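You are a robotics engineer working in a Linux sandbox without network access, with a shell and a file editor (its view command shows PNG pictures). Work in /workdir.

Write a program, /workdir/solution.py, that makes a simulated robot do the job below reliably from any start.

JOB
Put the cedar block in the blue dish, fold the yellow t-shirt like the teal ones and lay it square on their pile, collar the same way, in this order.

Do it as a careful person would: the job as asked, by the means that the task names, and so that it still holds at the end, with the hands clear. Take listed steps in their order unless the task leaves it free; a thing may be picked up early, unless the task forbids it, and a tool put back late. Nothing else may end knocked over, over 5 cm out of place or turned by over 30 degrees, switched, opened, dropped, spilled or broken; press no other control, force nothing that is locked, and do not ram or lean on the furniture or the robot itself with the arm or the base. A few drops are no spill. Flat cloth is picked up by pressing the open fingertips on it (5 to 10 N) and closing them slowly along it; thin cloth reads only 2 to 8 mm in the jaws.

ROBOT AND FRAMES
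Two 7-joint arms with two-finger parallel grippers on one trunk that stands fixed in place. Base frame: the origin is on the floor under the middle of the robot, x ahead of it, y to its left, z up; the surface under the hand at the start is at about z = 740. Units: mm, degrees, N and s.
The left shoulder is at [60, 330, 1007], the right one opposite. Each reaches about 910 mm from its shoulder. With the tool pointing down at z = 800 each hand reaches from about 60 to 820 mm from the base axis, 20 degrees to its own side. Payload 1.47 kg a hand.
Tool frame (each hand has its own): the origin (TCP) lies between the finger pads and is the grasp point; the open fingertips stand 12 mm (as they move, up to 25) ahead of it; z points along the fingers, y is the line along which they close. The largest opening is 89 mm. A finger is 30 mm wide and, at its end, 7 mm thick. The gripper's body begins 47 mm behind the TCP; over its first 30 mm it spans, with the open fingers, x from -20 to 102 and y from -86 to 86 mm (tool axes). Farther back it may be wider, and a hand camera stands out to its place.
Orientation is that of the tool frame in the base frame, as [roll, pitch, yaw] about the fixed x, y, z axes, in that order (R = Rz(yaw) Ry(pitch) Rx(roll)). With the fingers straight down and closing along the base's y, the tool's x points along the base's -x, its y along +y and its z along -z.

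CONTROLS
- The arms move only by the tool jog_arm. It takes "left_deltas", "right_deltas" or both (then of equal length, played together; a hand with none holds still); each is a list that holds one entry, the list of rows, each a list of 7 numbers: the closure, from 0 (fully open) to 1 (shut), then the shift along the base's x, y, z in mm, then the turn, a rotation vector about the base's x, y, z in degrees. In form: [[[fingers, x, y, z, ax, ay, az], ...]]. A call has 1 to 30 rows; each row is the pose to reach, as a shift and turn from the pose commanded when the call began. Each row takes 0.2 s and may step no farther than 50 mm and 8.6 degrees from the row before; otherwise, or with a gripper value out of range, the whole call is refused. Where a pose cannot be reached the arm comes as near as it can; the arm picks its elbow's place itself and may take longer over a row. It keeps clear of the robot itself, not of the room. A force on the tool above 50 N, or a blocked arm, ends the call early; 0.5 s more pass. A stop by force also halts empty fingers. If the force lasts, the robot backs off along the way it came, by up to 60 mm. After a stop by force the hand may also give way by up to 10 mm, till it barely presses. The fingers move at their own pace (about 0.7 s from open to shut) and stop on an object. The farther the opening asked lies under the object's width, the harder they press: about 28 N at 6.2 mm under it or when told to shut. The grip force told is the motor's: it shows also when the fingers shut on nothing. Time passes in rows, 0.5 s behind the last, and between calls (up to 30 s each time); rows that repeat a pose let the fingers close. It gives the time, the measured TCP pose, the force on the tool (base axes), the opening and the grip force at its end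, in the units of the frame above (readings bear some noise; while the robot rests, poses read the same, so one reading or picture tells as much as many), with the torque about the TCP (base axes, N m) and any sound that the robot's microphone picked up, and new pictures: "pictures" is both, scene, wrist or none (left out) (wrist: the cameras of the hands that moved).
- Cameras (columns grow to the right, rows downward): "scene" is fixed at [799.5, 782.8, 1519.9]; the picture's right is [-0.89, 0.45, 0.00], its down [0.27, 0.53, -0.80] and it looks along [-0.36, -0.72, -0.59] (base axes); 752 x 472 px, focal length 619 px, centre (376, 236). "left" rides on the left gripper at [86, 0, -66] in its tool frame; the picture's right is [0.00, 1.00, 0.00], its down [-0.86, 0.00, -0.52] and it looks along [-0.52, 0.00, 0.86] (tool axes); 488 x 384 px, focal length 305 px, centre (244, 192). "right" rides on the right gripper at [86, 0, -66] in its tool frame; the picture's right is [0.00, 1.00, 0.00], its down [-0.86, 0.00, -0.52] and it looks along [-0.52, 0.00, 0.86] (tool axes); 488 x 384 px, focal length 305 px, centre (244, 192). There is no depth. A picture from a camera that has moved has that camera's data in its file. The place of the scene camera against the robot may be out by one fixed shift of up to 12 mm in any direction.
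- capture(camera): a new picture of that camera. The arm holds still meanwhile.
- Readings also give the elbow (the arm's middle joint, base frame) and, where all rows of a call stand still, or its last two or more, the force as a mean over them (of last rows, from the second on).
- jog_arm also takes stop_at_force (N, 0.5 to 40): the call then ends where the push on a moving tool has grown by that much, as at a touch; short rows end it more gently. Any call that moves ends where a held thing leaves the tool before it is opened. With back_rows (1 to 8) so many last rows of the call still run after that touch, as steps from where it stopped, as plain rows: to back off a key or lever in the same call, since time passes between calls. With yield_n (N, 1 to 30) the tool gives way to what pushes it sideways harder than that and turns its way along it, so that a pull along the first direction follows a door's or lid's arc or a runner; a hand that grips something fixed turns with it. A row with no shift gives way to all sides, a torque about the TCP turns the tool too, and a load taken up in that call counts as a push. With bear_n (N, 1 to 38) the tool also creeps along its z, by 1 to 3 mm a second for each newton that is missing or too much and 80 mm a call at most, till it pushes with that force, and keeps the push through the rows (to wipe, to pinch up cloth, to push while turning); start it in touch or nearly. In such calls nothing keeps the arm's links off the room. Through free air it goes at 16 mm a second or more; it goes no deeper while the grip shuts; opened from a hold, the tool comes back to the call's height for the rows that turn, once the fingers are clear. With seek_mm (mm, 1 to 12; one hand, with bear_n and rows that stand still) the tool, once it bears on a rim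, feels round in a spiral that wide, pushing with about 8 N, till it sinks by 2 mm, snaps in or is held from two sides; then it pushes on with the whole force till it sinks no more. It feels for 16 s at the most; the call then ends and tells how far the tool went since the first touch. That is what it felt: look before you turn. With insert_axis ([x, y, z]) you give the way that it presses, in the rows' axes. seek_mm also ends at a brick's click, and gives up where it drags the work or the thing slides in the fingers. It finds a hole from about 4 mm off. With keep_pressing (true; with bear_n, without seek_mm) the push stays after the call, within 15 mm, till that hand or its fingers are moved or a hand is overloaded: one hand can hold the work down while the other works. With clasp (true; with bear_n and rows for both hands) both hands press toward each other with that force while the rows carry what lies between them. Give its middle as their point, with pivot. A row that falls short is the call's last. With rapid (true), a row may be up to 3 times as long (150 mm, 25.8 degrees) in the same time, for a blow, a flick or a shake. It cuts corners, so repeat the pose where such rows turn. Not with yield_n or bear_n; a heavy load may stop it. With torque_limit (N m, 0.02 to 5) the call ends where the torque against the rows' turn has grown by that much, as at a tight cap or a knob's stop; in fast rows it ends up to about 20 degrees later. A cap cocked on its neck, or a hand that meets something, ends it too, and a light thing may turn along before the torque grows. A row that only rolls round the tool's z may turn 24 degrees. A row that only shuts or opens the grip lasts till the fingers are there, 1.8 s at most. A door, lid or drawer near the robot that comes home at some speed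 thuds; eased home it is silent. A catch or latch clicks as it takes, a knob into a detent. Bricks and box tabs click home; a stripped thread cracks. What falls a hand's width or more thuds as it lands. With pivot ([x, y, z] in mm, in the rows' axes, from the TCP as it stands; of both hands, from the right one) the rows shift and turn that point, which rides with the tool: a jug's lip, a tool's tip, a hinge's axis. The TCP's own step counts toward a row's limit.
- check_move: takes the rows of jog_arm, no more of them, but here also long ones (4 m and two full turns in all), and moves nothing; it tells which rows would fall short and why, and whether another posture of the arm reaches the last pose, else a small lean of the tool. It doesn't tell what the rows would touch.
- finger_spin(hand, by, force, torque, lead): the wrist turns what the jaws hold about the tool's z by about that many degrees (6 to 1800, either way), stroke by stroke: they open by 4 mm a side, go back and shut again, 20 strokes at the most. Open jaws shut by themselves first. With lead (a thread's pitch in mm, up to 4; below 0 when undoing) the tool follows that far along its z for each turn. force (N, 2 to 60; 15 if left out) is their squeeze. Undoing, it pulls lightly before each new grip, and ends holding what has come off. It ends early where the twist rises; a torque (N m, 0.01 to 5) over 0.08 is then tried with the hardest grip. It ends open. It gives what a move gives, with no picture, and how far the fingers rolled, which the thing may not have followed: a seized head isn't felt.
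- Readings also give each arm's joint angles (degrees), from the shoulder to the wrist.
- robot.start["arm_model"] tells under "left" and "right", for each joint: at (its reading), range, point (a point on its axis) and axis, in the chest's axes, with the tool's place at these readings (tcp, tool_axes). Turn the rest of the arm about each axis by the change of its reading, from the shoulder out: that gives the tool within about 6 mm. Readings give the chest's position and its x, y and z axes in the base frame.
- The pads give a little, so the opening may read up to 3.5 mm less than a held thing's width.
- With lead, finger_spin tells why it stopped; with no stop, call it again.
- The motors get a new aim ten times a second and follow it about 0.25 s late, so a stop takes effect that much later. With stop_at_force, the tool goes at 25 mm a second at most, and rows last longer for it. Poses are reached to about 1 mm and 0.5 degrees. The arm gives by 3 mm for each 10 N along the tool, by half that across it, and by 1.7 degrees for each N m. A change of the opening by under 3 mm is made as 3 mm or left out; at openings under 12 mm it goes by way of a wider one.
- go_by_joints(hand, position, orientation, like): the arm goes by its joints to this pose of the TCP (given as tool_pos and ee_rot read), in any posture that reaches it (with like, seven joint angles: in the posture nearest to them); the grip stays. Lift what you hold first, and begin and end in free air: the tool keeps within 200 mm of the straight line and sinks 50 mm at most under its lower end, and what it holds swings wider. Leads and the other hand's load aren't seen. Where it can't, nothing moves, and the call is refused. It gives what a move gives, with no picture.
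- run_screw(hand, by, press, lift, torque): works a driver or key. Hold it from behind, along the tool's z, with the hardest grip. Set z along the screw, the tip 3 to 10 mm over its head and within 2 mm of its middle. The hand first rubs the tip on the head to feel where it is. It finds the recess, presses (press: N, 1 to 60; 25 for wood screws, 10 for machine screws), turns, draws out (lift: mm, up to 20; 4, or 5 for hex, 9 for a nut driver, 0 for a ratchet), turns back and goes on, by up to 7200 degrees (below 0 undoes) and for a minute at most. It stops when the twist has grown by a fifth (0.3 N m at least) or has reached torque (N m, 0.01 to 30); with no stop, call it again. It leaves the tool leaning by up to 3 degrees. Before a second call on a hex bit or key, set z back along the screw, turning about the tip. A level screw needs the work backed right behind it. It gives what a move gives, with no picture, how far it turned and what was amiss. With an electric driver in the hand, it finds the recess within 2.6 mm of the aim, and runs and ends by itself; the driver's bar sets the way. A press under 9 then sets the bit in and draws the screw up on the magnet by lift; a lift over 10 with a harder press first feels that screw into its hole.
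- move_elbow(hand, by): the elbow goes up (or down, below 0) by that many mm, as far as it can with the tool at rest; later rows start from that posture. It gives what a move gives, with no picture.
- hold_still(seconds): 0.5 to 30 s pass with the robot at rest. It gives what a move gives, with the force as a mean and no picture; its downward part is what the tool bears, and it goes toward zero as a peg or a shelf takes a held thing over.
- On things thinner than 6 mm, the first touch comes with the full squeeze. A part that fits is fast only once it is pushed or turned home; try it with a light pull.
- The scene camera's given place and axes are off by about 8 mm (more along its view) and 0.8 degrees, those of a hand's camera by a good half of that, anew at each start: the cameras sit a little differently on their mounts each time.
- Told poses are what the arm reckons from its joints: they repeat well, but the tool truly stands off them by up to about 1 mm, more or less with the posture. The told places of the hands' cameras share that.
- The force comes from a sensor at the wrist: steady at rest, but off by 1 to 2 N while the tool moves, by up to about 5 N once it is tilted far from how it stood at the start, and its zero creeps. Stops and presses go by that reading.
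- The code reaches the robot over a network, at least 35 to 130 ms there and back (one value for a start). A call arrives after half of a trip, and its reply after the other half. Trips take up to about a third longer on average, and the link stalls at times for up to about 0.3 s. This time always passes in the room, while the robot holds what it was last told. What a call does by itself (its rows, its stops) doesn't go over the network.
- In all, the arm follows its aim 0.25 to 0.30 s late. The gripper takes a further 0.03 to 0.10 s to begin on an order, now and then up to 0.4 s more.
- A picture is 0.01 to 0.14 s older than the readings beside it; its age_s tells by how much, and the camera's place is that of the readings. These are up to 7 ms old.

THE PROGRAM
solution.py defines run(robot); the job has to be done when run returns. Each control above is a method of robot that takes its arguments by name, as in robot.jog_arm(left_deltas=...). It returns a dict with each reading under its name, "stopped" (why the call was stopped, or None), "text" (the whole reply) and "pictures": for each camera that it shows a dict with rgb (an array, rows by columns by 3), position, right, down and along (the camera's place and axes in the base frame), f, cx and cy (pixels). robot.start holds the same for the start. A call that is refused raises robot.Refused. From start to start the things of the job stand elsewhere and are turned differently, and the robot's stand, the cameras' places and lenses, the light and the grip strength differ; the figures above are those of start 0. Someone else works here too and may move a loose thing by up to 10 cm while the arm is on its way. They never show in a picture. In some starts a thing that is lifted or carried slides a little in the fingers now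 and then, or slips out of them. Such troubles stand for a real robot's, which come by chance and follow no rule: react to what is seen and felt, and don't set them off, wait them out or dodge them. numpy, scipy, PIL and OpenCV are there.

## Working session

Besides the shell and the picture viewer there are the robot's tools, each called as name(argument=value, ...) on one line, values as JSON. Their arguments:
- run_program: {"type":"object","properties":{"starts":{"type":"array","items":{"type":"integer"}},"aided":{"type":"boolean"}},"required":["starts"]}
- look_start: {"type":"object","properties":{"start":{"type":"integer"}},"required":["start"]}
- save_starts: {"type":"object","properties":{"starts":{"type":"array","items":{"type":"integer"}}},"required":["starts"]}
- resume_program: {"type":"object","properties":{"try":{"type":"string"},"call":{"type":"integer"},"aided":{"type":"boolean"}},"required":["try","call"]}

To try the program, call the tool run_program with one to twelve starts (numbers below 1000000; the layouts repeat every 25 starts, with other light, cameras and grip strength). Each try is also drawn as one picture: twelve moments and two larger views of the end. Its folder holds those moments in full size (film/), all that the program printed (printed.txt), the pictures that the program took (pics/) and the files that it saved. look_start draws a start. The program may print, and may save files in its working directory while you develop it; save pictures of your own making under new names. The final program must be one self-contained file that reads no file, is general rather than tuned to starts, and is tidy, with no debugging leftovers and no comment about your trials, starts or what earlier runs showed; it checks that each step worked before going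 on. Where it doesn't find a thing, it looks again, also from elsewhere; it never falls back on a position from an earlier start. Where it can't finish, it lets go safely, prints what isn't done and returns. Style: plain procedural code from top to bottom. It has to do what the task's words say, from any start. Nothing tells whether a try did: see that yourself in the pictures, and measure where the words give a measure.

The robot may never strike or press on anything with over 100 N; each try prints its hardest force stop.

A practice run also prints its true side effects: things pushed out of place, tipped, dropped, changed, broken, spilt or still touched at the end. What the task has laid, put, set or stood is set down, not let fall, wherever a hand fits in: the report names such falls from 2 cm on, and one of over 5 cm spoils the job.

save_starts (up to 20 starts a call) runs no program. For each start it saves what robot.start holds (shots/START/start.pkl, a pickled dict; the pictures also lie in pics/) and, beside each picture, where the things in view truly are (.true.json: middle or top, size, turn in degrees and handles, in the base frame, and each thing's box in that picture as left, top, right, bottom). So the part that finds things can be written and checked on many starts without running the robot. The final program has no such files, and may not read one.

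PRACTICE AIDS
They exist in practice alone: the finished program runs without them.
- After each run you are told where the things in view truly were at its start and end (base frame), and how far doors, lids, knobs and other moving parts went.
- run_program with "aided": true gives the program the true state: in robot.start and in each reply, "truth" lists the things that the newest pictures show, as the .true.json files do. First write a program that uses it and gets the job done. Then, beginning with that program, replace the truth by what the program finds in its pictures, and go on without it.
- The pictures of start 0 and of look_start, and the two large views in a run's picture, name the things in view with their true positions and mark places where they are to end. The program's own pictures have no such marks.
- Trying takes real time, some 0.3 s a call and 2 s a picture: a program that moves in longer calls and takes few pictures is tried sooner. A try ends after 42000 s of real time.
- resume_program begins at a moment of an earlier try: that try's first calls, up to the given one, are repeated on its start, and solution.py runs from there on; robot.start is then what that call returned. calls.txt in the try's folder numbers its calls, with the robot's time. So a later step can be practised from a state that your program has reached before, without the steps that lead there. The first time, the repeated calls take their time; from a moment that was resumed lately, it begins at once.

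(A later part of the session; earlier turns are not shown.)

```bash
cd /workdir; sed -n 790,1150p dev/core.py; cat dev/hooks.py
```

```text
        if can_reach(approach(grasps) + sum(lay_stops(held, depth, plan), [])):
            return name if pinch(grasps) and lay_out(grasps, depth, plan, (span + stretch) * (stretch > 0), 3 * (stretch == 0)) else "lost"
    return None


# ---------------------------------------------------------------- opening the shirt

def either_hand(a, b):
    return np.minimum(pair_cost(a, b), pair_cost(b, a))


def inset(point):
    """Where the pattern is pinched for this corner."""
    return point + 24 * unit(azimuth(MIDDLE - point))


def lay_strand(grasps, drop):
    """Trail the shirt from one hand over the table, so that both ends of the strand can be pinched."""
    def next_cost(spot):
        if drop < DIAGONAL:
            return pinch_cost("right", spot(0, drop), 0) + pinch_cost("right", spot(0, drop / 2), 0)
        return sum(either_hand(spot(0, 20), spot(left, drop - 30)) for left in (-45, 45)) / 2
    body = [(side * (30 + 12 * k), drop * k / 6) for k in range(7) for side in (1, 0, -1)]
    return "strand" if lay_out(grasps, drop, plan_lays(hold_of(grasps), drop, body, next_cost, {1: 0, -1: 0})[0]) else "lost"


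def draw_out_heap(heap):
    """Grasp the top of the heap and trail it over the table: a corner comes to lie at the far end."""
    grasp = grasp_at("right", GRID[heap].mean(0), 0, 0)
    step_aside("left")
    move([{"right": (np.array([*grasp["spot"], TABLE + height]), attitude(grasp["yaw"], grasp["tilt"]), OPEN)} for height in (180, 68)])
    grip(["right"], 0)
    return lay_strand({"right": grasp}, 320) if holds(["right"]) else "lost"


def draw_out_corner(shirt, away_from):
    """Hang the shirt from the corner that lies farthest from a point: the opposite one comes to lie at the far end."""
    place, outward, _ = max(corners(shirt), key=lambda c: length(c[0] - away_from) + 100 * c[2]
                            - pinch_cost("right", shifted(c[0], c[1], -22), c[1]))
    grasps = {"right": grasp_at("right", shifted(place, outward, -22), outward + 180, outward)}
    step_aside("left")
    return lay_strand(grasps, DIAGONAL) if pinch(grasps) else "lost"


def hang_by_diagonal(shirt):
    """Take both ends of a strand that runs from a shoulder to a hem corner: this bares the other shoulder."""
    found = corners(shirt)
    near = min(found, key=lambda c: length(c[0] - room["let_go_at"]["right"]))
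    far = max(found, key=lambda c: length(c[0] - near[0]))
    log("strand", near, far, length(far[0] - near[0])) #D
    if length(far[0] - near[0]) < .8 * DIAGONAL:
        return None
    picks = [(shifted(place, outward, -22), outward + 180, inset(point))
             for (place, outward, _), point in ((near, SHOULDER_SEAM * MIRROR), (far, HEM))]
    return hang("diagonal", picks, lambda put: either_hand(put(inset(HEM)), put(inset(SHOULDER_SEAM))), drop=320, stretch=45)


def recognise(view, shirt):
    """Fit the pattern, doubled over the line between the hands that laid it, to the shirt's outline and its print.

    Gives the fit's score, up to 1, and a function that puts points of the pattern on the table.
    """
    left, right = (room["let_go_at"][h] for h in HANDS)
    middle, heading, sense = (left + right) / 2, azimuth(left - right) - 90, room["sense"]

    def put(points, a, b, sunk):
        along, depth = hanging(points, a, b)
        return shifted(middle, heading, sense * np.maximum(depth - sunk, -10), along)
    seen = at_points(shirt, shifted(middle, heading, *np.meshgrid(sense * np.arange(-100, 560, 5.), np.arange(-400, 400, 5.), indexing="ij")))
    white = GRID[pale(view, .28) & ndi.binary_erosion(shirt, iterations=5)]
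    rim, fits = inset(RIM), []
    for a in rim[rim[:, 1] > -1]:
        for b in rim[abs(length(rim - a) - min(length(left - right), 490) - 15) < 40]:
            along, across = local(OUTLINE, (a + b) / 2, azimuth(a - b))
            for sunk in (0, 25, 50, 80, 120):
                drawn = np.zeros(seen.shape, "u1")
                for side in (1, -1):
                    cv2.fillPoly(drawn, [np.int32(np.column_stack([along + 400, side * across - sunk + 100]) / 5 + .5)], 1)
                drawn[:17] = 0
                astray = length(put(np.array([PRINT_DEPTH - 10, 0]), a, b, sunk) - white.mean(0)) if len(white) > 200 else 0
                at_hem = sum(length(abs(point) - inset(HEM)) < 5 for point in (a, b))
                fits.append(((drawn & seen).sum() / (drawn | seen).sum() - np.clip(astray - 40, 0, 150) / 1000 + .03 * at_hem, a, b, sunk))
    score, *fit = max(fits, key=lambda fit: fit[0])
    log("fit", score, *[np.round(v) for v in fit]) #D
    sketch(lambda points: put(points, *fit)) #D
    return score, lambda points: put(points, *fit)


def pick_at(shirt, put, point):
    """The pick for a corner of the pattern, if that lies at the shirt's edge and no other layer comes near it."""
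    place = put(point)
    if length(put(SHEET[length(SHEET - point) > 120]) - place).min() < 40:
        return None
    if abs(point[0] - SHOULDER_SEAM[0]) < 1:
        edge = GRID[shirt & ~ndi.binary_erosion(shirt)]
    else:
        edge = np.array([corner[0] for corner in corners(shirt)])
    seen = edge[length(edge - place).argmin()]
    inward = azimuth(GRID[shirt & (length(GRID - seen) < 55)].mean(0) - seen)
    log("pick", point, place.round(), seen) #D
    return (shifted(seen, inward, 24), inward, inset(point)) if length(seen - place) < 75 else None


def waist_cost(put):
    waist = np.array([FOLD_DEPTH, HALF_WIDTH - 20])
    return either_hand(put(waist), put(waist * MIRROR))


def hang_by_hem(shirt, put, chest_up):
    """Hang the shirt from both hem corners and lay it flat with its chest up."""
    picks = [pick_at(shirt, put, point) for point in (HEM, HEM * MIRROR)]
    if all(picks):
        return hang("flat", picks, lambda put: 1.5 * waist_cost(put), put(np.array([300, 0])), 200 if chest_up else -200)
    return None


def hang_by_side(shirt, put, chest_up):
    """Hang the shirt from a hem corner and the shoulder or cuff above it: this bares the other hem corner."""
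    def following(put):
        return waist_cost(put) + either_hand(put(inset(HEM)), put(inset(HEM * MIRROR))) / 3
    for top in (SHOULDER_SEAM, CUFF):
        pairs = [[pick_at(shirt, put, point * side) for point in (HEM, top)] for side in (1, MIRROR)]
        for picks in sorted(filter(all, pairs), key=lambda pair: either_hand(pair[0][0], pair[1][0])):
            step = hang("side", picks, following, put(np.array([PRINT_DEPTH, 0])), 25 if chest_up else -12)
            if step:
                return step
    return None


# ---------------------------------------------------------------- folding

def collar_of(chest):
    return shifted(*chest, PRINT_DEPTH)


def chest_is_flat(shirt, chest):
    """Tells whether the shirt covers the whole outline of its chest, and nothing lies beyond the collar."""
    collar, heading = collar_of(chest), chest[1]
    shares = (cover(shirt, collar, heading, (-205, -65), (-135, 135)), cover(shirt, collar, heading, (-65, -35), (-95, 95)),
              1 - cover(shirt, collar, heading, (30, 60), (-170, 170)))
    log("chest", np.round(shares, 2)) #D
    return min(shares) > .93


def body_is_flat(shirt, chest):
    """Tells whether both sides of the shirt run straight from the armpits to the hem or the table's edge."""
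    collar, heading = collar_of(chest), chest[1]
    errors = [reach_of(shirt, shifted(collar, heading, -depth), heading + 90 * side, 10) - HALF_WIDTH
              for side in (1, -1) for depth in range(250, 440, 45)
              if at_points(room["inside"], shifted(collar, heading, -depth, side * HALF_WIDTH)) > 10]
    log("body", np.round(errors)) #D
    return len(errors) > 3 and max(np.abs(errors)) < 16


def reach_of(shirt, origin, heading, half_width):
    """How far the shirt reaches from origin along heading, within a strip of that half width."""
    ahead, left = local(GRID[shirt], origin, heading)
    return np.median([ahead[abs(left - middle) < 8].max(initial=0) for middle in np.linspace(-half_width, half_width, 9)])


def drape_ways(collar, heading, depths):
    """The ways to take the halved shirt by a side fold, at these depths: (cost, side, each hand's spot).

    The first hand takes the collar end.
    """
    centre, pile_heading = room["pile"]
    ways = []
    for side in (1, -1):
        for order in (HANDS, HANDS[::-1]):
            spots = {h: shifted(collar, heading, -depth, side * SIDE_FOLD) for h, depth in zip(order, depths)}
            cost = sum(pinch_cost(h, spots[h], heading, False) for h in HANDS)
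            for hand, depth in zip(order, depths):
                cost = cost + sum(carry_cost(hand, shifted(centre, pile_heading, FOLD_DEPTH / 2 - depth, side * offset),
                                             room["pile_top"] + height) for offset, height in DRAPE) / 3
            square = 90 if order[0] == "right" else -90
            ways.append((cost + (wrap(heading + square) / 55) ** 4 + ((pile_heading + square) / 70) ** 4, side, spots))
    return ways


def fold_in_half(shirt, chest):
    """Lift the shirt by both sides of its waist and lay it down with the lower half under the chest."""
    def following(put):
        top, below = put(np.array([0, 0])), put(np.array([60, 0]))
        return 1.5 * np.min([way[0] for way in drape_ways(top, azimuth(top - below + 1e-3 * (top - put(np.array([FOLD_DEPTH, 0]))))[0], (44, FOLD_DEPTH - 15))], axis=0)
    collar, heading = collar_of(chest), chest[1]
    waist = shifted(collar, heading, -min(FOLD_DEPTH, reach_of(shirt, collar, heading + 180, 140) - 18))
    edges = {side: min(reach_of(shirt, waist, heading + 90 * side, 15), HALF_WIDTH + 3) for side in (1, -1)}
    log("waist", waist.round(), edges) #D
    if min(edges.values()) < HALF_WIDTH - 40:
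        return None
    picks = [(shifted(waist, heading, 0, side * (edge - 20)), heading - 90 * side, np.array([FOLD_DEPTH, side * (edge - 20)]))
             for side, edge in edges.items()]
    return hang("halved", picks, following, collar, 1000, stretch=0)


def is_halved(shirt, chest):
    """Tells whether the shirt is as long as a folded one, with its hem showing beside both shoulders."""
    collar, heading = collar_of(chest), chest[1]
    size = reach_of(shirt, collar, heading + 180, 90) + max(0, reach_of(shirt, collar, heading, 90))
    hem = [cover(shirt, collar, heading, (-38, -26), sorted((side * 125, side * 140))) for side in (1, -1)]
    log("halved", size, np.round(hem, 2)) #D
    return abs(size - FOLD_DEPTH - 5) < 18 and min(hem) > .7


def lay_on_pile(shirt, chest):
    """Lift the halved shirt by one side fold and drape it on the pile in an S, which folds both sides under."""
    collar, heading = collar_of(chest), chest[1]
    fold = reach_of(shirt, collar, heading + 180, 90)
    depths = np.array([44, fold - 22])
    map_pile(look_at_pile())
    overview(room["shirt_y"])
    centre, pile_heading = room["pile"]
    for cost, side, spots in sorted(drape_ways(collar, heading, depths), key=lambda way: way[0]):
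        log("drape way", round(cost), side, list(spots)) #D
        if cost > 400:
            break
        (first, second), inward = spots, heading - 90 * side
        grasps = {first: grasp_at(first, spots[first], inward, heading, False)}
        grasps[second] = grasp_at(second, spots[second], inward, heading, False, min(24 + max(0, grasps[first]["tilt"]), 50))

        def stops(lean):
            middle, held_heading, hold = hold_of(grasps, -2, lean)
            turned = held_heading + wrap(pile_heading - heading)
            way = [(shifted(centre, pile_heading, fold / 2 - depths.mean(), side * offset), turned, room["pile_top"] + height) for offset, height in DRAPE]
            return ([holding(hold, shifted(middle, inward, 15), held_heading, TABLE + 170)]
                    + swing(hold, (shifted(middle, inward, 45), held_heading, TABLE + 390), way[0]), [holding(hold, *stop) for stop in way[1:]])
        lean = next((lean for lean in (0, 10, 20) if can_reach(approach(grasps) + sum(stops(lean), []))), None)
        if lean is None:
            continue
        if not pinch(grasps):
            return "lost"
        lift, drape = stops(lean)
        move(lift + lift[-1:] * 4)
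        glance("over pile") #D
        if not holds(HANDS):
            return set_down(grasps)
        move(drape, step=36)
        glance("draped") #D
        let_go(HANDS)
        room["shirt_y"] = centre[1]
        return "piled"
    return None


def set_down(grasps):
    """After a slip, lay the shirt on the table with the hand that still holds it."""
    for hand in HANDS:
        if holds([hand]):
            step_aside(HANDS[hand == "left"])
            lay_strand({hand: dict(grasps[hand], spot=held_point(hand, grasps[hand]["tip"]))}, 450)
    return "lost"


def look_at_pile():
    """A picture from straight above the pile."""
    centre, heading = room["pile"]
    hand = HANDS[int(centre[1] < 0)]
    step_aside(HANDS[hand == "left"])
    return list(photos([{hand: camera_pose([*centre - 30 * unit(heading), 1230], 0, heading)}]).values())


def map_pile(shots):
    """Measure the pile's place, heading and size; tells whether it was seen."""
    view = top_view(shots, room["pile_top"] - 3)
    pile = patches(view, TEAL)[0]
    chest = find_print(view, pile)
    if chest is None or area(pile) < 35000:
        return False
    low, high = np.percentile(local(GRID[pile], *chest), (1, 99), axis=1)
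    room.update(pile=(shifted(*chest, *(low + high) / 2), chest[1]), pile_size=high - low + 4, from_pile=distance_from(pile))
    log("pile", room["pile"], room["pile_size"]) #D
    return True


def lies_square():
    """Tells whether the shirt lies folded on the pile: chest up, collar the same way, its edges at the pile's."""
    shots = look_at_pile()
    centre, heading = room["pile"]
    view = top_view(shots, room["pile_top"] + 12)
    shirt = patches(view, YELLOW)[0]
    chest = find_print(view, shirt)
    edges = np.array([reach_of(shirt, centre, heading + turn, 75) for turn in (0, 90, 180, 270)])
    sticking_out = np.array([local(GRID[shirt], centre, heading + turn)[0].max(initial=0) for turn in (0, 90, 180, 270)]) - edges
    filled = cover(shirt, centre, heading, (15 - edges[2], edges[0] - 25), (15 - edges[3], edges[1] - 15))
    off = edges - np.tile(FOLDED, 2) / 2
    log("on pile", "off", off.round(), "out", sticking_out.round(), round(filled, 2), chest and np.round([*local(chest[0], *room["pile"]), wrap(chest[1] - heading)])) #D
    packet(shots) #D
    return (chest is not None and abs(wrap(chest[1] - heading)) < 9 and abs(local(chest[0], centre, heading)[1] - (off[1] - off[3]) / 2) < 16
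            and abs(off).max() < 21 and abs(off[:2] + off[2:]).max() < 23 and sticking_out.max() < 14 and filled > .98)


def find_shirt(shots):
    view = top_view(shots, room["shirt_z"])
    shirt = patches(view, YELLOW, -70)[0]
    unseen = ndi.binary_dilation(shirt, iterations=3) & (view[..., 2] == 0) & (room["inside"] > 45)
    return (shots, view, shirt) if area(shirt) > 15000 and unseen.sum() < 40 else None


def next_step(steps, shots, view, shirt):
    """Do the most advanced step that the shirt's state allows, and tell which one it was."""
    last, step = steps[-1], None
    if last == "heap":
        return draw_out_heap(patches(top_view(shots, TABLE + 50), YELLOW)[0])
    if last == "strand":
        return hang_by_diagonal(shirt) or draw_out_corner(shirt, room["let_go_at"]["right"])
    chest = find_print(view, shirt)
    smooth = last != "piled" and chest and chest_is_flat(shirt, chest)
    if smooth and last == "halved":
        if is_halved(shirt, chest):
            step = lay_on_pile(shirt, chest) or (steps[-2] != "halved" and fold_in_half(shirt, chest))
    elif smooth and body_is_flat(shirt, chest):
        step = fold_in_half(shirt, chest)
    if not step and last in ("diagonal", "side", "flat", "halved") and "diagonal" in steps[-6:]:
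        score, put = recognise(view, shirt)
        chest_up = area(pale(view, .28) & ndi.binary_erosion(shirt, iterations=6)) > 2000
        if score > .68:
            step = last != "diagonal" and steps[-2:] != ["flat"] * 2 and hang_by_hem(shirt, put, chest_up != (last == "halved"))
            step = step or (smooth and last != "halved" and fold_in_half(shirt, chest)) or hang_by_side(shirt, put, chest_up)
    return step or draw_out_corner(shirt, GRID[shirt].mean(0))


def fold_shirt():
    steps = ["heap"]
    steps = resumed(steps) #D
    for _ in range(MOST_STEPS):
        y = room["shirt_y"]
        room["shirt_z"] = room["pile_top"] + 12 if steps[-1] == "piled" else TABLE + 5
        seen = search(find_shirt, [(y,), (y - 200,), (y + 200,), (y, 560), (-700,), (300,)])
        if seen is None:
            return False
        room["shirt_y"] = GRID[seen[2]].mean(0)[1]
        show(steps, seen[0], seen[2]) #D
        steps.append(next_step(steps, *seen))
        if steps[-1] == "piled" and lies_square():
            return True
    return False


def run(robot):
    arms.update(robot=robot, **{h: {"gap": OPEN, "mount": np.zeros(2)} for h in HANDS})
    room.update(pile_top=TABLE + 41, dish=np.array([500, 250]))
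    note(robot.start)
    if not resume(robot): #R
        unfold_arms()
        calibrate_cameras()
        if not search(map_table, [(-30, 420), (300, 420), (-600, 420)]):
            print("The table was not found: nothing is done.")
            return
        if not put_block_in_dish():
            print("The block is not in the dish, and the shirt is not folded.")
            return
        y = room["dish"][1] - 260
        if not search(map_things, [(y,), (y - 250,), (y + 250,), (y, 560)]):
            print("The pile was not found: the shirt is not folded.")
            return
        room["shirt_y"] = room["work_y"] = room["pile"][0][1] - 380
    if not fold_shirt():
        print("The shirt does not lie folded on the pile.")
    finish() #D
import pickle
DEV = dict(t=0, pics=[], truth=None, n=0, calls=0)
def log(*a):
    with open("log.txt", "a") as f: print("%5.1f" % DEV["t"], *[np.round(x, 2) if isinstance(x, float) else x for x in a], file=f)
def heard(r):
    DEV["t"] = r.get("time_s", DEV["t"]); DEV["calls"] += 1
    if r.get("truth"): DEV["truth"] = r["truth"]
    if "left_tool_pos" in r or "right_tool_pos" in r:
        log("      |", *["%s %s w%.1f f%s q%s" % (h[0], np.round(r[h + "_tool_pos"]).astype(int).tolist(), r[h + "_grip_width"], np.round(r[h + "_contact_force"]).astype(int).tolist(), np.round(r[h + "_joint angles"]).astype(int).tolist()) for h in HANDS if h + "_tool_pos" in r], r.get("stopped") or "")
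def keep(hand, shot, reply): DEV["pics"].append((DEV["t"], hand, dict(shot), reply.get("truth")))
def glance(name):
    p = arms["robot"].capture(camera="scene")["pictures"]["scene"]
    cv2.imwrite("g%02d_%s.png" % (DEV["n"], name.replace(" ", "_")), p["rgb"][..., ::-1])
def show(steps, shots, shirt):
    DEV["n"] += 1; v = top_view(shots, TABLE + 5 if steps[-1] != "piled" else room["pile_top"] + 8)
    im = np.clip(cv2.cvtColor(v, cv2.COLOR_HSV2BGR) * 190, 0, 255).astype("u1"); ij = lambda p: tuple(int(x) for x in ((np.array(p[:2]) - GRID[0, 0]) / CELL)[::-1])
    for c in corners(shirt): cv2.circle(im, ij(c[0]), 2, (0, 0, 255), -1)
    T = [t for t in DEV["truth"] or [] if "own_corners" in t]
    if T:
        for p, col in zip(T[0]["own_corners"] + [T[0]["neck"]], [(255, 0, 0), (255, 255, 0), (0, 255, 0), (255, 0, 255), (255, 255, 255)]): cv2.circle(im, ij(p), 4, col, 1)
    c = ij([room["front"] + 270, GRID[shirt].mean(0)[1]]); DEV["c"] = np.array(c); im = cv2.getRectSubPix(im, (380, 330), c)[::-1, ::-1].copy()
    cv2.putText(im, "%d %s t=%d" % (DEV["n"], steps[-1], DEV["t"]), (4, 14), 0, .5, (0, 255, 255)); cv2.imwrite("v%02d.png" % DEV["n"], im)
    log("=====", DEV["n"], steps, "area", area(shirt), T)
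    pickle.dump(dict(steps=list(steps), shots=[dict(s, rgb=s["rgb"].astype("f2")) for s in shots], truth=T, room={k: (v.astype("f2") if np.ndim(v) == 2 else v) if isinstance(v, np.ndarray) else v for k, v in room.items() if k != "shots"},
                     arms={h: {k: arms[h][k] for k in ("grey", "mount")} for h in HANDS}, t=DEV["t"]), open("s%02d.pkl" % DEV["n"], "wb"))
def sketch(put):
    im = cv2.imread("v%02d.png" % DEV["n"]); c = DEV["c"]; dense = np.vstack([np.linspace(p, q, 20) for p, q in zip(OUTLINE, np.roll(OUTLINE, -1, 0))])
    cv2.polylines(im, [np.int32(np.array([189.5, 164.5]) - (((put(dense) - GRID[0, 0]) / CELL)[:, ::-1] - c))], True, (0, 0, 255), 1); cv2.imwrite("v%02d.png" % DEV["n"], im)
def packet(shots):
    DEV["n"] += 1; (c, h), z = room["pile"], room["pile_top"] + 10; s = shots[0]; P = shifted(c, h, *np.meshgrid(np.arange(165, -165, -1.), np.arange(190, -190, -1.), indexing="ij"))
    ray = np.dstack([P, np.full(P.shape[:2], z)]) - s["position"]; u, v = ((s[k] - .5 + s["f"] * (ray @ s[a]) / (ray @ s["along"])).astype("f4") for k, a in (("cx", "right"), ("cy", "down")))
    im = np.clip(cv2.remap(s["rgb"].astype("f4"), u, v, cv2.INTER_CUBIC)[..., ::-1] * 190, 0, 255).astype("u1").copy(); a, b = (room["pile_size"] / 2).astype(int)
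    cv2.rectangle(im, (190 - b, 165 - a), (190 + b, 165 + a), (0, 0, 255), 1); cv2.putText(im, "%d piled t=%d" % (DEV["n"], DEV["t"]), (4, 14), 0, .5, (0, 0, 255)); cv2.imwrite("v%02d.png" % DEV["n"], im)
    T = [t for t in DEV["truth"] or [] if "own_corners" in t]; log("=====", DEV["n"], "packet area", T)
    pickle.dump(dict(steps=["piled"], shots=[dict(s, rgb=s["rgb"].astype("f2"))], truth=T, room={k: (v.astype("f2") if np.ndim(v) == 2 else v) if isinstance(v, np.ndarray) else v for k, v in room.items()}, t=DEV["t"]), open("s%02d.pkl" % DEV["n"], "wb"))
def resume(robot): return False
def resumed(steps): return steps
def finish(): log("end", DEV["truth"])
```

```bash
cd /workdir; cat sim/world.py; cat sim/sweep.sh sim/go.py; ls; ls tries 2>/dev/null | tail -30
```

```text
import pickle, sys, numpy as np, cv2
from scipy.spatial.transform import Rotation as Rot
from cloth import Cloth
HANDS = ("left", "right")
FRONT = [360,365,360,310,315,255,320,280,290,370,320,405,255,220,320,375,345,415,255,265,315,405,260,420,325]
PILE = [(253,7,-76),(190,9,-91),(205,203,-57),(281,59,-114),(262,-240,-57),(222,155,-112),(268,209,-90),(302,-143,-64),(268,-3,-94),(175,83,-95),(241,83,-112),(192,81,-82),(321,-327,-114),(280,148,-114),(201,40,-107),(234,30,-59),(352,-143,-67),(300,-98,-91),(260,57,-119),(205,34,-77),(312,75,-90),(196,172,-95),(290,22,-66),(245,-45,-97),(210,58,-113)]
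DISH = [(119,289,170),(224,219,-167),(213,454,-171),(209,282,176),(223,18,-157),(170,377,169),(259,479,-153),(131,169,-176),(220,228,159),(278,281,-177),(195,319,-169),(112,384,174),(136,-80,153),(113,418,-144),(109,268,161),(273,270,161),(113,-20,-179),(318,93,-179),(316,307,178),(230,269,167),(118,311,176),(232,430,180),(229,251,168),(311,240,172),(211,294,172)]
HEAP = [(624,-431),(627,-432),(630,-214),(700,-471),(674,-701),(591,-368),(688,-166),(621,-540),(696,-486),(635,-459),(729,-373),(826,-330),(565,-755),(539,-323),(592,-444),(628,-376),(673,-662),(797,-485),(633,-347),(665,-436),(676,-392),(770,-311),(549,-436),(814,-493),(678,-480)]
CAM = np.array([[0, 1, 0], [-0.857, 0, -0.515], [-0.515, 0, 0.857]]).T
def tip(w): return 25 - 13 * (w / 89) ** 2
def rodr(a, t):
    K = np.array([[0, -a[2], a[1]], [a[2], 0, -a[0]], [-a[1], a[0], 0]]); return np.eye(3) + np.sin(t) * K + (1 - np.cos(t)) * K @ K
class Arm:
    def __init__(s, m):
        s.m = m; s.at = np.radians(m["at"]); s.lim = np.radians(m["range"]); s.pt = np.array(m["point"]) + [0, 0, 1007]
        s.ax = np.array(m["axis"]); s.ax /= np.linalg.norm(s.ax, axis=1)[:, None]; s.tcp = np.array(m["tcp"]) + [0, 0, 1007]; s.R0 = np.array(m["tool_axes"]).T; s.q = s.at.copy()
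    def fk(s, q):
        R, t = np.eye(3), np.zeros(3); P, A = [], []
        for k in range(7):
            p, a = R @ s.pt[k] + t, R @ s.ax[k]; P.append(p); A.append(a); M = rodr(a, q[k] - s.at[k]); R, t = M @ R, M @ (t - p) + p
        return R @ s.tcp + t, R @ s.R0, np.array(P), np.array(A)
    def ik(s, p, R, q, n=40):
        q = q.copy(); R = R.as_matrix()
        for it in range(n):
            x, M, P, A = s.fk(q); e = np.r_[p - x, 250 * cv2.Rodrigues(R @ M.T)[0].ravel()]
            if it and np.linalg.norm(e) < .3: break
            J = np.vstack([np.cross(A, x - P).T, 250 * A.T]); room = np.minimum(q - s.lim[:, 0], s.lim[:, 1] - q)
            w = np.clip(room / .3, .02, 1); J = J * w; e *= min(1, 80 / np.linalg.norm(e))
            inv = J.T @ np.linalg.inv(J @ J.T + 30 * np.eye(6)); z = (it < 3) * (-.3 * np.sign(q - s.lim.mean(1)) * np.clip(.5 - room, 0, 1))
            q = np.clip(q + w * (inv @ e + z - inv @ (J @ z)), s.lim[:, 0], s.lim[:, 1])
        return q, np.linalg.norm(e)
def tex():
    im = np.zeros((480, 540, 3), "u1"); im[:] = 170, 134, 62; back = im.copy(); o = np.array([270, 0])
    for t in (im, back):
        for sg in (1, -1):
            for ln in ([(155, 52), (146, 110), (150, 165), (170, 200)], [(240, 142), (201, 205)], [(0, 452), (170, 452)], [(66, 5), (45, 45 if t is im else 25), (0, 58 if t is im else 28)]):
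                cv2.polylines(t, [np.int32(np.array(ln) * [sg, 1] + o)], False, (150, 115, 45), 2)
    cv2.circle(im, (270, 132), 21, (215, 205, 175), -1); im[160:176, 218:322] = 70, 95, 105; im[176:194, 218:322] = 215, 205, 175
    return im, back
class Refused(Exception): pass
class Robot:
    Refused = Refused; free = False
    def __init__(s, k, seed=0, verbose=True, **kw):
        s.rng = np.random.default_rng(seed + 100 * k); s.k = k = k % 25; s.F = F = FRONT[k]; s.c = Cloth(**kw); s.verbose = verbose
        st = pickle.load(open(f"/workdir/shots/{k}/start.pkl", "rb")); s.arm = {h: Arm(st["arm_model"][h]) for h in HANDS}; s.scene = st["pictures"]["scene"]
        px, py, pa = PILE[k]; dx, dy, da = DISH[k]
        s.box = dict(table=((F + 287, py - 250, 720), 0, (575, 1400, 40), 3), pile=((F + px, py, 751), pa + 90, (244, 215, 60), 8), shorts=((F + 200, py - s.rng.uniform(745, 800), 738), 0, (317, 278, 36), 4),
                     wall=((F + 625, 0, 1000), 0, (100, 3000, 2000), 3), dish=((F + dx, dy, 740), da, (130, 100, 36), 4), stand=((45, 0, 715), 0, (220, 900, 50), 3))
        s.block = [np.array([F + px + 5., py + 2, 791]), pa + 10.]; s.block_in = None
        s.c.boxes(list(s.box.values())); s.tex = tex(); s.t = 0; s.active = 0; s.calls = 0; s.quiet = 1; s.film = []; s.warned = []
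        s.cmd = {h: (np.array(st[h + "_tool_pos"]), Rot.from_euler("xyz", st[h + "_ee_rot"], degrees=True)) for h in HANDS}
        s.mid = dict(s.cmd); s.aim = dict(s.cmd); s.pose = dict(s.cmd); s.w = {h: 88.7 for h in HANDS}; s.wcmd = dict(s.w); s.att = {h: None for h in HANDS}
        s.force = {h: np.zeros(3) for h in HANDS}; s.press = {h: 0 for h in HANDS}; s.grab = (-45, 8, 300, 8); s.layers = 99; s.slip = 0; s.miss = 0
        s.camerr = {h: (s.rng.normal(0, 2.5, 3), Rot.from_rotvec(s.rng.normal(0, .005, 3))) for h in HANDS}; s.model = st["arm_model"]
        s.c.flat(np.array([F + 40, py - 370, 744.]))
    def heap(s):
        c = s.c; hx, hy = HEAP[s.k]; c.flat(np.array([hx, hy, 1100.]), s.rng.uniform(0, 360), s.rng.choice([1, -1])); i = c.near(s.rng.normal(*s.grab[:2]), s.rng.normal(*s.grab[2:])); c.x[:, :2] += [hx, hy] - c.x[i, :2]
        c.x[:, 2] += s.rng.normal(0, .3, len(c.x)); c.ref = None; A = c.A; c.boxes([s.box["table"]])
        for t in range(130):
            A["AI"][:4] = i; A["AW"][0, :3] = 1, 0, 0; A["AT"][0, :3] = hx, hy, np.interp(t, [0, 60, 130], [1100, 1100, 850]); A["AV"][0] = 0; A["N"][7] = 1; c.step(40)
        A["N"][7] = 0; c.boxes(list(s.box.values())); s.quiet = 0; s.wait(1); s.t = 0; s.active = 0; return s
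    def begin(s): s.start = s.reply(None, ["scene", "left", "right"]); s.start["arm_model"] = s.model; return s
    KEEP = "t active calls cmd mid aim pose w wcmd att block block_in box camerr".split()
    def save(s, f): pickle.dump(({k: getattr(s, k) for k in s.KEEP}, s.c.x.copy(), {h: a.q for h, a in s.arm.items()}), open(f, "wb"))
    def load(s, f):
        d, x, q = pickle.load(open(f, "rb")); s.__dict__.update(d); s.c.x[:] = x; s.c.v[:] = 0; s.c.ref = None; s.c.boxes(list(s.box.values()))
        for h in q: s.arm[h].q = q[h]
        return s
    def warn(s, m):
        if m.split(":")[0] not in s.warned[-3:]:
            s.warned.append(m.split(":")[0]); print(f"   !! t={s.t:.1f} {m}", flush=True)
    def ground(s, P):
        z = np.zeros(len(P))
        for n, (c, yaw, size, r) in s.box.items():
            l = (P[:, :2] - c[:2]) @ Rot.from_euler("z", yaw, degrees=True).as_matrix()[:2, :2]
            top = c[2] + size[2] / 2 if n != "dish" else np.where((abs(l) < [56, 41]).all(1), 744, 758)
            z = np.where((abs(l) < np.array(size[:2]) / 2).all(1), np.maximum(z, top), z)
        return z
    def under(s, p):
        c = s.c; t = c.x[c.tri]; a, b, r = t[:, 1, :2] - t[:, 0, :2], t[:, 2, :2] - t[:, 0, :2], p[:2] - t[:, 0, :2]
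        den = a[:, 0] * b[:, 1] - a[:, 1] * b[:, 0] + 1e-9; u, v = (r[:, 0] * b[:, 1] - r[:, 1] * b[:, 0]) / den, (a[:, 0] * r[:, 1] - a[:, 1] * r[:, 0]) / den
        i = np.nonzero((u >= 0) & (v >= 0) & (u + v <= 1))[0]; w = np.column_stack([1 - u[i] - v[i], u[i], v[i]]); P = (t[i] * w[..., None]).sum(1); o = np.argsort(-P[:, 2])
        return c.tri[i[o]], w[o], P[o]
    def grasp(s, h):
        p, R = s.pose[h]; w = s.w[h]; rows = []; loc = R.inv().apply(s.c.x - p)
        if s.rng.random() < s.miss: return None
        if s.press[h] > 1:
            ys = np.linspace(-w / 2 - 3, w / 2 + 3, 9); most = 0
            for xt in (-11, 0, 11):
                cov = [y for y in ys if len(s.under(p + R.apply([xt, y, tip(w)]))[0])]
                if len(cov) < 3: continue
                q = p + R.apply([xt, np.mean(cov), tip(w)]); T, W, P = s.under(q); m = min((P[:, 2] < q[2] + 45).sum(), s.layers); most = max(most, m)
                for l in range(len(T) - m, len(T)): rows.append((T[l], W[l], R.inv().apply(P[l] - p), np.array([xt, 0, 24 - np.ptp(cov) * .3 - (len(T) - l) * 3.6]), 1))
            if not rows: return None
            width = 4 * most
        else:
            i = np.nonzero((abs(loc[:, 0]) < 19) & (abs(loc[:, 1]) < w / 2 + 2) & (loc[:, 2] > -20) & (loc[:, 2] < 26))[0]
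            if not len(i): return None
            width = 3 + .7 * len(i); rank = np.argsort(np.argsort(loc[i, 1])) / len(i) - .5
            rows = [([j] * 3, [1, 0, 0], loc[j], np.array([loc[j, 0], r * width * 2, loc[j, 2]]), 2) for j, r in zip(i, rank)]
        a = dict(zip("T W a b kind".split(), map(np.array, zip(*rows)))); a.update(w0=w, width=min(width, 25), shut=False, last=None)
        if s.verbose: print(f"   .. t={s.t:.1f} {h} takes", sorted({tuple(np.int_(np.round((s.c.uv[t] * ww[:, None]).sum(0) / 20) * 20).tolist()) for t, ww, k in zip(a["T"], a["W"], a["kind"]) if k})[:8], "w", round(width, 1))
        return a
    def tick(s, dt=.02):
        c = s.c; A = c.A; m = 0; part = {}
        for h in HANDS:
            for src, dst in ((s.cmd, s.mid), (s.mid, s.aim)):
                k = dt / .11; dst[h] = (dst[h][0] + k * (src[h][0] - dst[h][0]), Rot.from_rotvec(k * (src[h][1] * dst[h][1].inv()).as_rotvec()) * dst[h][1])
            p, R = s.aim[h]; w = s.w[h]
            tips = p + R.apply([[x, y * (w / 2 + 3), tip(w)] for x in (-13, 13) for y in (-1, 1)]); pen = max(0, (s.ground(tips) + 1.5 - tips[:, 2]).max())
            if s.block_in == h: b = p + R.apply(s.block_at); pen = max(pen, s.ground(b[None])[0] + 10 - b[2])
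            if pen > 12: s.warn(f"{h} presses hard: {pen / .3:.0f} N at {p.round()}")
            s.pose[h] = (p + [0, 0, min(pen, 30)], R); s.press[h] = pen / .3; p = s.pose[h][0]
            if s.wcmd[h] < w - .5 and s.att[h] is None and w > 15 and not s.block_in:
                if np.linalg.norm(p - s.block[0]) < 25: s.block_in = h; s.block_at = R.inv().apply(s.block[0] - p); s.block_yaw = s.block[1] - R.as_euler("xyz", degrees=True)[2]
                elif s.press[h] > 1 or s.wcmd[h] < 5: s.att[h] = s.grasp(h)
            if s.block_in == h:
                s.block = [p + R.apply(s.block_at), s.block_yaw + R.as_euler("xyz", degrees=True)[2]]
                if s.wcmd[h] > 42: s.block_in = None; s.block[0][2] = s.ground(s.block[0][None])[0] + 10
            a = s.att[h]; floor = 38 if s.block_in == h else a["width"] if a else 0
            s.w[h] = w = max(floor, w + np.clip(s.wcmd[h] - w, -127 * dt, 127 * dt))
            if a and (a["shut"] and s.wcmd[h] > a["width"] + 3 and (s.press[h] < .5 or w > a["w0"] - 1 or a["kind"][0] == 2) or not a["shut"] and s.wcmd[h] > a["w0"] + 1): s.att[h] = a = None
            if a and a["shut"] and s.press[h] < .5 and s.rng.random() < s.slip * dt: s.att[h] = a = None; s.lost = True; s.warn(h + " SLIP")
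            if a:
                f = np.clip((a["w0"] - w) / (a["w0"] - a["width"]), 0, 1); a["shut"] |= f > .99
                use = (a["kind"] != 0) | (f < .35 and not a["shut"]); ff = np.where(a["kind"] == 0, min(1, 2 * f), f)[:, None]
                goal = p + R.apply(a["a"] + ff ** [1, 1, .6] * (a["b"] - a["a"])); last = goal if a["last"] is None else a["last"]; a["last"] = goal; n = use.sum(); part[h] = slice(m, m + n)
                A["AI"][4 * m:4 * (m + n)] = np.column_stack([a["T"], a["T"][:, 0]])[use].ravel(); A["AW"][m:m + n, :3] = a["W"][use]; A["AT"][m:m + n, :3] = last[use]; A["AV"][m:m + n, :3] = (goal - last)[use] * c.dt / dt; m += n
        A["N"][7] = m; A["AF"][:] = 0; s.t += dt
        if m or s.quiet < .3:
            c.step(round(dt / c.dt)); s.active += dt; s.quiet = s.quiet + dt if not m and np.percentile(abs(c.v), 99.5) < 6 else 0
        for h in HANDS:
            f = A["AF"][part[h], :3].sum(0) * 8e-5 * 1e-3 / c.dt / dt * 2 if h in part else np.zeros(3)
            s.force[h] = .7 * s.force[h] + .3 * (f + [0, 0, s.press[h]])
        if s.film is not None and m and round(s.t / dt) % 25 == 0: s.film.append((s.t, c.x.astype("f4")))
    def bodies(s, h):
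        p, R = s.pose[h]; P = s.arm[h].fk(s.arm[h].q)[2]
        pts = [(p + R.apply(l), r) for l, r in (((0, 0, 5), 18), ((0, -55, -62), 28), ((0, 55, -62), 28), ((86, 0, -70), 25), ((0, 0, -110), 45), ((0, 0, -170), 45), ((0, 0, -240), 50))]
        return pts + [(P[4] + (P[3] - P[4]) * t, 50) for t in (0, .3, .6, 1)]
    def clearance(s):
        B = {h: s.bodies(h) for h in HANDS}; gap = min(np.linalg.norm(a - b) - ra - rb for a, ra in B["left"] for b, rb in B["right"])
        if gap < -6: s.warn(f"hands close: {gap:.0f}")
        for h in HANDS:
            for i, (p, r) in enumerate(B[h][1:]):
                if p[0] + r > s.F + 565: s.warn(f"{h} near wall: part {i + 1}")
                elif p[2] - r < s.ground(p + np.array([[0, 0, 0], [r * .7, 0, 0], [-r * .7, 0, 0], [0, r * .7, 0], [0, -r * .7, 0]])).clip(0, 781).max() + 3: s.warn(f"{h} body low: part {i + 1} {p.round()}")
    def wait(s, t):
        for i in range(round(t / .02)): s.tick()
    def rows(s, kw):
        D = {h: np.array(kw[h + "_deltas"][0], float) for h in HANDS if kw.get(h + "_deltas")}
        if len({len(d) for d in D.values()}) != 1: raise Refused("lengths")
        return D
    def check_move(s, **kw):
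        D = s.rows(kw); keep = dict(s.pose), {h: a.q for h, a in s.arm.items()}; last = dict(s.cmd); text = "every row is in reach"; way = 0
        if max(len(d) for d in D.values()) > 30: raise Refused("rows")
        for i in range(len(next(iter(D.values())))):
            goal = {h: (s.cmd[h][0] + d[i, 1:4], Rot.from_rotvec(d[i, 4:], degrees=True) * s.cmd[h][1]) for h, d in D.items()}
            n = 1 + int(max(max(np.linalg.norm(goal[h][0] - last[h][0]) / 70, (goal[h][1] * last[h][1].inv()).magnitude() / .25) for h in D))
            for j in range(1, n + 1):
                for h in D:
                    s.pose[h] = (last[h][0] + (goal[h][0] - last[h][0]) * j / n, Rot.from_rotvec(j / n * (goal[h][1] * last[h][1].inv()).as_rotvec()) * last[h][1])
                    s.arm[h].q, err = s.arm[h].ik(*s.pose[h], s.arm[h].q)
                    if err > 4: text = f"{h} hand would fall short: row {i + 1} by {err:.0f} q {np.degrees(s.arm[h].q).round()}"
                B = {h: s.bodies(h) for h in HANDS}; gap = min(np.linalg.norm(a - b) - ra - rb for a, ra in B["left"] for b, rb in B["right"])
                if gap < -6: text = f"hands would fall short: row {i + 1} meet {gap:.0f}"
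                if "short" in text: break
            if "short" in text: break
            last.update(goal)
        s.pose = keep[0]
        for h in HANDS: s.arm[h].q = keep[1][h]
        return dict(text=text, stopped=None)
    def jog_arm(s, pictures="none", bear_n=None, stop_at_force=None, rapid=False, **kw):
        D = s.rows(kw); k = 3 if rapid else 1; s.lost = False
        for h, d in D.items():
            e = np.vstack([np.zeros(7), d]); r = Rot.from_rotvec(e[:, 4:], degrees=True)
            if len(d) > 30 or np.linalg.norm(np.diff(e[:, 1:4], axis=0), axis=1).max() > 50.001 * k or np.degrees((r[1:] * r[:-1].inv()).magnitude()).max() > 8.601 * k or d[:, 0].min() < 0 or d[:, 0].max() > 1: raise Refused("row too long")
        base = dict(s.cmd); stopped = None; creep = {h: np.zeros(3) for h in D}; f0 = dict(s.press)
        if bear_n:
            for i in range(200):
                todo = [h for h in D if s.press[h] < bear_n - 1]
                if not todo: break
                for h in todo: creep[h] += s.cmd[h][1].apply([0, 0, .35]); s.cmd[h] = (base[h][0] + creep[h], base[h][1])
                s.tick()
        for i in range(len(next(iter(D.values())))):
            goal = {h: (base[h][0] + d[i, 1:4], Rot.from_rotvec(d[i, 4:], degrees=True) * base[h][1]) for h, d in D.items()}; short = False; n = 10
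            for h in D:
                q, err = (s.arm[h].q, 0) if s.free else s.arm[h].ik(*goal[h], s.arm[h].q); n = max(n, int(np.degrees(abs(q - s.arm[h].q).max()) / 90 / .02)); s.arm[h].q = q
                if err > 3:
                    x, M = s.arm[h].fk(q)[:2]; s.warn(f"{h} falls short: {err:.0f} at {goal[h][0].round()} q {np.degrees(q).round()}"); goal[h] = (x, Rot.from_matrix(M)); short = True
                if stop_at_force: n = max(n, int(np.linalg.norm(goal[h][0] - s.cmd[h][0]) / .5))
                if abs(88.7 * (1 - D[h][i, 0]) - s.wcmd[h]) > 1 and np.linalg.norm(goal[h][0] + creep[h] - s.cmd[h][0]) < .1: n = max(n, int(abs(88.7 * (1 - D[h][i, 0]) - s.w[h]) / 2.54) + 8)
                s.wcmd[h] = 88.7 * (1 - D[h][i, 0])
            a = {h: (s.cmd[h][0] - creep[h], s.cmd[h][1]) for h in D}
            for j in range(1, n + 1):
                for h in D:
                    if bear_n: creep[h] += s.cmd[h][1].apply([0, 0, np.clip((bear_n - s.press[h]) * .04, -.5, .35)])
                    s.cmd[h] = (a[h][0] + creep[h] + (goal[h][0] - a[h][0]) * j / n, Rot.from_rotvec(j / n * (goal[h][1] * a[h][1].inv()).as_rotvec()) * a[h][1])
                s.tick()
                if stop_at_force and any(s.press[h] - f0[h] > stop_at_force or np.linalg.norm(s.force[h][:2]) > stop_at_force / 2 for h in D): stopped = "force"; s.cmd = dict(s.aim); s.mid = dict(s.aim); break
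            if not s.free: s.clearance()
            if s.lost: stopped = "the held thing left the tool"
            if short or stopped: break
        s.wait(.6)
        return s.reply(stopped, {"none": [], "scene": ["scene"], "wrist": list(D), "both": ["scene", *D]}[pictures])
    def hold_still(s, seconds): s.wait(seconds); return s.reply(None, [])
    def go_by_joints(s, hand, position, orientation, like=None):
        h = hand; R = Rot.from_euler("xyz", orientation, degrees=True); p = np.array(position, float); arm = s.arm[h]
        for t in range(8):
            q, err = arm.ik(p, R, (np.radians(like) if like else arm.q) + (t > 0) * s.rng.normal(0, .4, 7), 100)
            if err < 2: break
        else: raise Refused(f"no posture for {p}")
        q0 = arm.q
        for j in range(1, 131):
            if j % 5 == 0: arm.q = q0 + (q - q0) * j / 130; x, M = arm.fk(arm.q)[:2]; s.cmd[h] = (x, Rot.from_matrix(M)); s.clearance()
            s.tick()
        s.cmd[h] = (p, R); s.wait(.7); return s.reply(None, [])
    def capture(s, camera): s.wait(.1); return dict(pictures={camera: s.picture(camera)}, stopped=None, text="")
    def reply(s, stopped, cams):
        s.calls += 1; r = dict(stopped=stopped, text="", time_s=round(s.t, 1), pictures={c: s.picture(c) for c in cams})
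        if cams: r["truth"] = [dict(own_corners=[s.c.x[s.c.near(*p)].round().tolist() for p in ((170, 467), (-170, 467), (-253, 153), (253, 153))], neck=s.c.x[s.c.near(0, 12)].round().tolist())]
        for h in HANDS:
            p, R = s.pose[h]; r.update({h + "_tool_pos": p.round(1).tolist(), h + "_ee_rot": R.as_euler("xyz", degrees=True).round(1).tolist(), h + "_grip_width": round(float(s.w[h]), 1), h + "_contact_force": s.force[h].round(1).tolist(), h + "_joint angles": np.degrees(s.arm[h].q).round(1).tolist()})
        return r
    def picture(s, cam):
        if cam == "scene": told = {k: v for k, v in s.scene.items() if k != "rgb"}; return dict(told, rgb=s.render(told, 752, 472))
        p, R = s.pose[cam]; M = R.as_matrix() @ CAM; mk = lambda p, M: dict(position=p, right=M[:, 0], down=M[:, 1], along=M[:, 2], f=305., cx=244., cy=192., age_s=.05)
        e, E = s.camerr[cam]; return dict(mk(p + R.apply([86, 0, -66]), M), rgb=s.render(mk(p + R.apply(e + [86, 0, -66]), (R * E).as_matrix() @ CAM), 488, 384, cam))
    def render(s, c, W, H, own=None):
        M = np.column_stack([c["right"], c["down"], c["along"]]); o = c["position"]
        u, v = np.meshgrid((np.arange(W, dtype="f4") + .5 - c["cx"]) / c["f"], (np.arange(H, dtype="f4") + .5 - c["cy"]) / c["f"]); d = (np.stack([u, v, np.ones_like(u)], -1) @ M.T).astype("f4")
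        Z = np.full((H, W), 4000, "f4"); im = np.zeros((H, W, 3), "f4"); im[:] = 62, 36, 24
        col = dict(table=(150, 148, 140), pile=(50, 90, 85), shorts=(76, 82, 57), wall=(95, 105, 130), dish=(55, 75, 95), stand=(25, 25, 25), block=(150, 100, 70), finger=(16, 16, 17))
        items = [(n, np.array(b[0]), Rot.from_euler("z", b[1], degrees=True), b[2]) for n, b in s.box.items()] + [("block", s.block[0], Rot.from_euler("z", s.block[1], degrees=True), (70, 40, 20))]
        for h in HANDS:
            p, R = s.pose[h]
            for sg in (-1, 1): items.append(("finger", p + R.apply([0, sg * (s.w[h] / 2 + 6), tip(s.w[h]) - 40]), R, (30, 12, 80)))
            if h != own: items += [("finger", p + R.apply([0, 0, -70]), R, (50, 130, 46)), ("table", p + R.apply([0, 0, -190]), R, (80, 80, 200))]
        for n, ctr, R, size in items:
            half = np.array(size, "f4") / 2; cs = (ctr + R.apply(np.array([[a, b, e] for a in (-1, 1) for b in (-1, 1) for e in (-1, 1)]) * half) - o) @ M; sl = np.s_[:, :]
            if cs[:, 2].max() < 0: continue
            if cs[:, 2].min() > 1:
                px = cs[:, :2] / cs[:, 2:] * c["f"] + [c["cx"], c["cy"]]; lo, hi = np.clip(px.min(0), 0, [W, H]).astype(int), np.clip(px.max(0) + 2, 0, [W, H]).astype(int); sl = np.s_[lo[1]:hi[1], lo[0]:hi[0]]
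            ol = R.inv().apply(o - ctr).astype("f4"); dl = d[sl] @ R.as_matrix().astype("f4") + 1e-9; t1, t2 = (-half - ol) / dl, (half - ol) / dl; tn = np.minimum(t1, t2); tf = np.maximum(t1, t2)
            t = np.maximum(np.maximum(tn[..., 0], tn[..., 1]), tn[..., 2]); hit = (t < np.minimum(np.minimum(tf[..., 0], tf[..., 1]), tf[..., 2])) & (t > 0) & (t < Z[sl]); Z[sl][hit] = t[hit]
            k = np.array(col[n], "f4") * np.where(tn[..., 2][hit] == t[hit], 1, .6)[:, None]
            if n == "pile":
                l = ol + dl[hit] * t[hit][:, None]; k[(np.hypot(l[:, 0] + 32, l[:, 1]) < 22) | (abs(l[:, 0] + 83) < 12) & (abs(l[:, 1]) < 59)] = 170, 166, 145
            im[sl][hit] = k
        A = s.c.A; q = (s.c.x - o) @ M; A["SC"][:, :2] = q[:, :2] / np.maximum(q[:, 2:], 1) * c["f"] + [c["cx"], c["cy"]]; A["SC"][:, 2] = q[:, 2]; A["SIZE"][:] = W, H, 0, 0
        zb = A["ZB"].reshape(472, 752)[:H, :W]; zb[:] = Z; s.c.f["normals"](); s.c.f["raster"](); hit = zb < Z
        uv = A["UVB"].reshape(472, 752, 4)[:H, :W][hit]; n = A["NB"].reshape(472, 752, 4)[:H, :W][hit][:, :3]; n /= np.linalg.norm(n, axis=1)[:, None] + 1e-9
        i, j = uv[:, 1].astype(int).clip(0, 479), (uv[:, 0] + 270).astype(int).clip(0, 539); uv[:, 2] = np.sign((n * d[hit]).sum(1)); n *= -uv[:, 2:3]
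        im[hit] = np.where(uv[:, 2:3] > 0, s.tex[0][i, j], s.tex[1][i, j]) * (.55 + .42 * (n @ [-.3, .25, .92]).clip(0, 1))[:, None]
        z = np.minimum(zb, 1200).astype("f4"); im *= 1 - np.clip(z - cv2.GaussianBlur(z, (0, 0), 3), 0, 4)[..., None] * .07
        return np.clip(cv2.GaussianBlur(im, (0, 0), .7) + s.rng.normal(0, 2, im.shape), 0, 255).astype("u1")
    def top(s, at=None, size=(420, 340), f=1.):
        keep = s.pose; s.pose = {h: (np.array([0, 0, 9000.]), Rot.identity()) for h in HANDS}
        at = (s.c.x.min(0) + s.c.x.max(0))[:2] / 2 if at is None else at
        im = s.render(dict(position=np.array([*at, 1640.]), right=np.array([0, -1., 0]), down=np.array([-1., 0, 0]), along=np.array([0, 0, -1.]), f=450. * f, cx=size[0] / 2, cy=size[1] / 2), *size); s.pose = keep
        return im[..., ::-1].copy()
    def side(s, size=(420, 340)):
        o = np.array([-350., s.c.x[:, 1].mean() + 250, 1350]); a = s.c.x.mean(0) - o; a /= np.linalg.norm(a); r = np.cross(a, [0, 0, 1]); r /= np.linalg.norm(r)
        return s.render(dict(position=o, right=r, down=np.cross(a, r), along=a, f=560., cx=size[0] / 2, cy=size[1] / 2), *size)[..., ::-1].copy()
def sheet(ims, cols, f):
    ims = list(ims)
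    while len(ims) % cols: ims.append(ims[0] * 0)
    cv2.imwrite(f, np.vstack([np.hstack(ims[i:i + cols]) for i in range(0, len(ims), cols)]))
#!/bin/bash
# sweep.sh TAG "opts" k...
T=$1; O=$2; shift 2; cd /workdir/sim; rm -f ../tmp/$T.txt
printf '%s\n' "$@" | OMP_NUM_THREADS=1 OPENBLAS_NUM_THREADS=1 xargs -P 2 -I{} sh -c "timeout 900 python3 go.py $T {} $O >> ../tmp/$T.txt 2>&1"
echo done >> ../tmp/$T.txt
"""go.py tag k[:seed] ... : run dev/core.py in the local simulator"""
import sys, os, glob, time, traceback
sys.path.insert(0,'/workdir/sim'); from world import *
def true(rb):
    pc,pa=np.array(rb.box['pile'][0][:2]),np.radians(rb.box['pile'][1]); q=(rb.c.x[:,:2]-pc)@np.array([[np.cos(pa),-np.sin(pa)],[np.sin(pa),np.cos(pa)]])
    return 'TRUE',np.int_([q[:,0].min(),q[:,0].max(),q[:,1].min(),q[:,1].max(),rb.c.x[:,2].min(),rb.c.x[:,2].max()]).tolist(),np.int_(q[rb.c.near(0,12)]).tolist(),np.int_(q[rb.c.near(0,185)]).tolist()
tag=sys.argv[1]; src=open('/workdir/dev/core.py').read(); opts=[a for a in sys.argv[2:] if '=' in a]
for a in sys.argv[2:]:
    if '=' in a: continue
    k,seed=(list(map(int,a.split(':')))+[0])[:2]; d=f'/workdir/tmp/{tag}/{k}_{seed}'; os.makedirs(d,exist_ok=True); os.chdir(d)
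    for f in glob.glob('*'): os.remove(f)
    t0=time.time(); rb=Robot(k,seed,verbose=False,lb=[15,12,18][seed%3]); rb.film=None; g={}; exec(compile(src,'core.py','exec'),g)
    for o in opts: exec(o,g,None) if not o.startswith('rb.') else exec(o)
    rb.warn=lambda m,rb=rb,g=g: (m.split(':')[0] not in rb.warned[-2:]) and (rb.warned.append(m.split(':')[0]),g['log']('!!',m))
    if g.get('START'):
        F=rb.F; py=PILE[k%25][1]; yc=py-(370 if py>-200 else 330); fl=True
        rb.c.flat(np.array([F+(490 if fl else 60) if F<370 and py>-200 else F+(330 if fl else 60),yc,744.]),180 if fl else 0,1 if fl else -1); rb.quiet=0; rb.wait(1); rb.block=[np.array([*rb.box['dish'][0][:2],754.]),rb.box['dish'][1]]; rb.begin()
        g['resumed']=lambda s,g=g: (g['room'].update(laid_along=0,let_go_at={}),['flat'])[1]
    else: rb.heap().begin()
    g['log']('camerr',{h:e[0].round(1) for h,e in rb.camerr.items()})
    try: g['run'](rb)
    except Exception: traceback.print_exc()
    L=open('log.txt').read().splitlines(); st=[l for l in L if '=====' in l]
    print(a,'t',round(rb.t),'active',round(rb.active),'real',round(time.time()-t0),st and st[-1].split('area')[0][12:],[l[6:] for l in L if 'on pile' in l],true(rb),sorted(set(rb.warned)),flush=True)
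    fs=sorted(glob.glob('v*.png'))
    cv2.imwrite('v99.png',cv2.resize(rb.top(np.array(rb.box['pile'][0][:2]),f=1.8),(380,330)))
    if fs: sheet([cv2.imread(f) for f in fs]+[cv2.resize(rb.top(np.array(rb.box['pile'][0][:2]),f=1.8),(380,330))],5,'all.png')
dev
pics
runs
shots
sim
solution.py
start0
tmp
```

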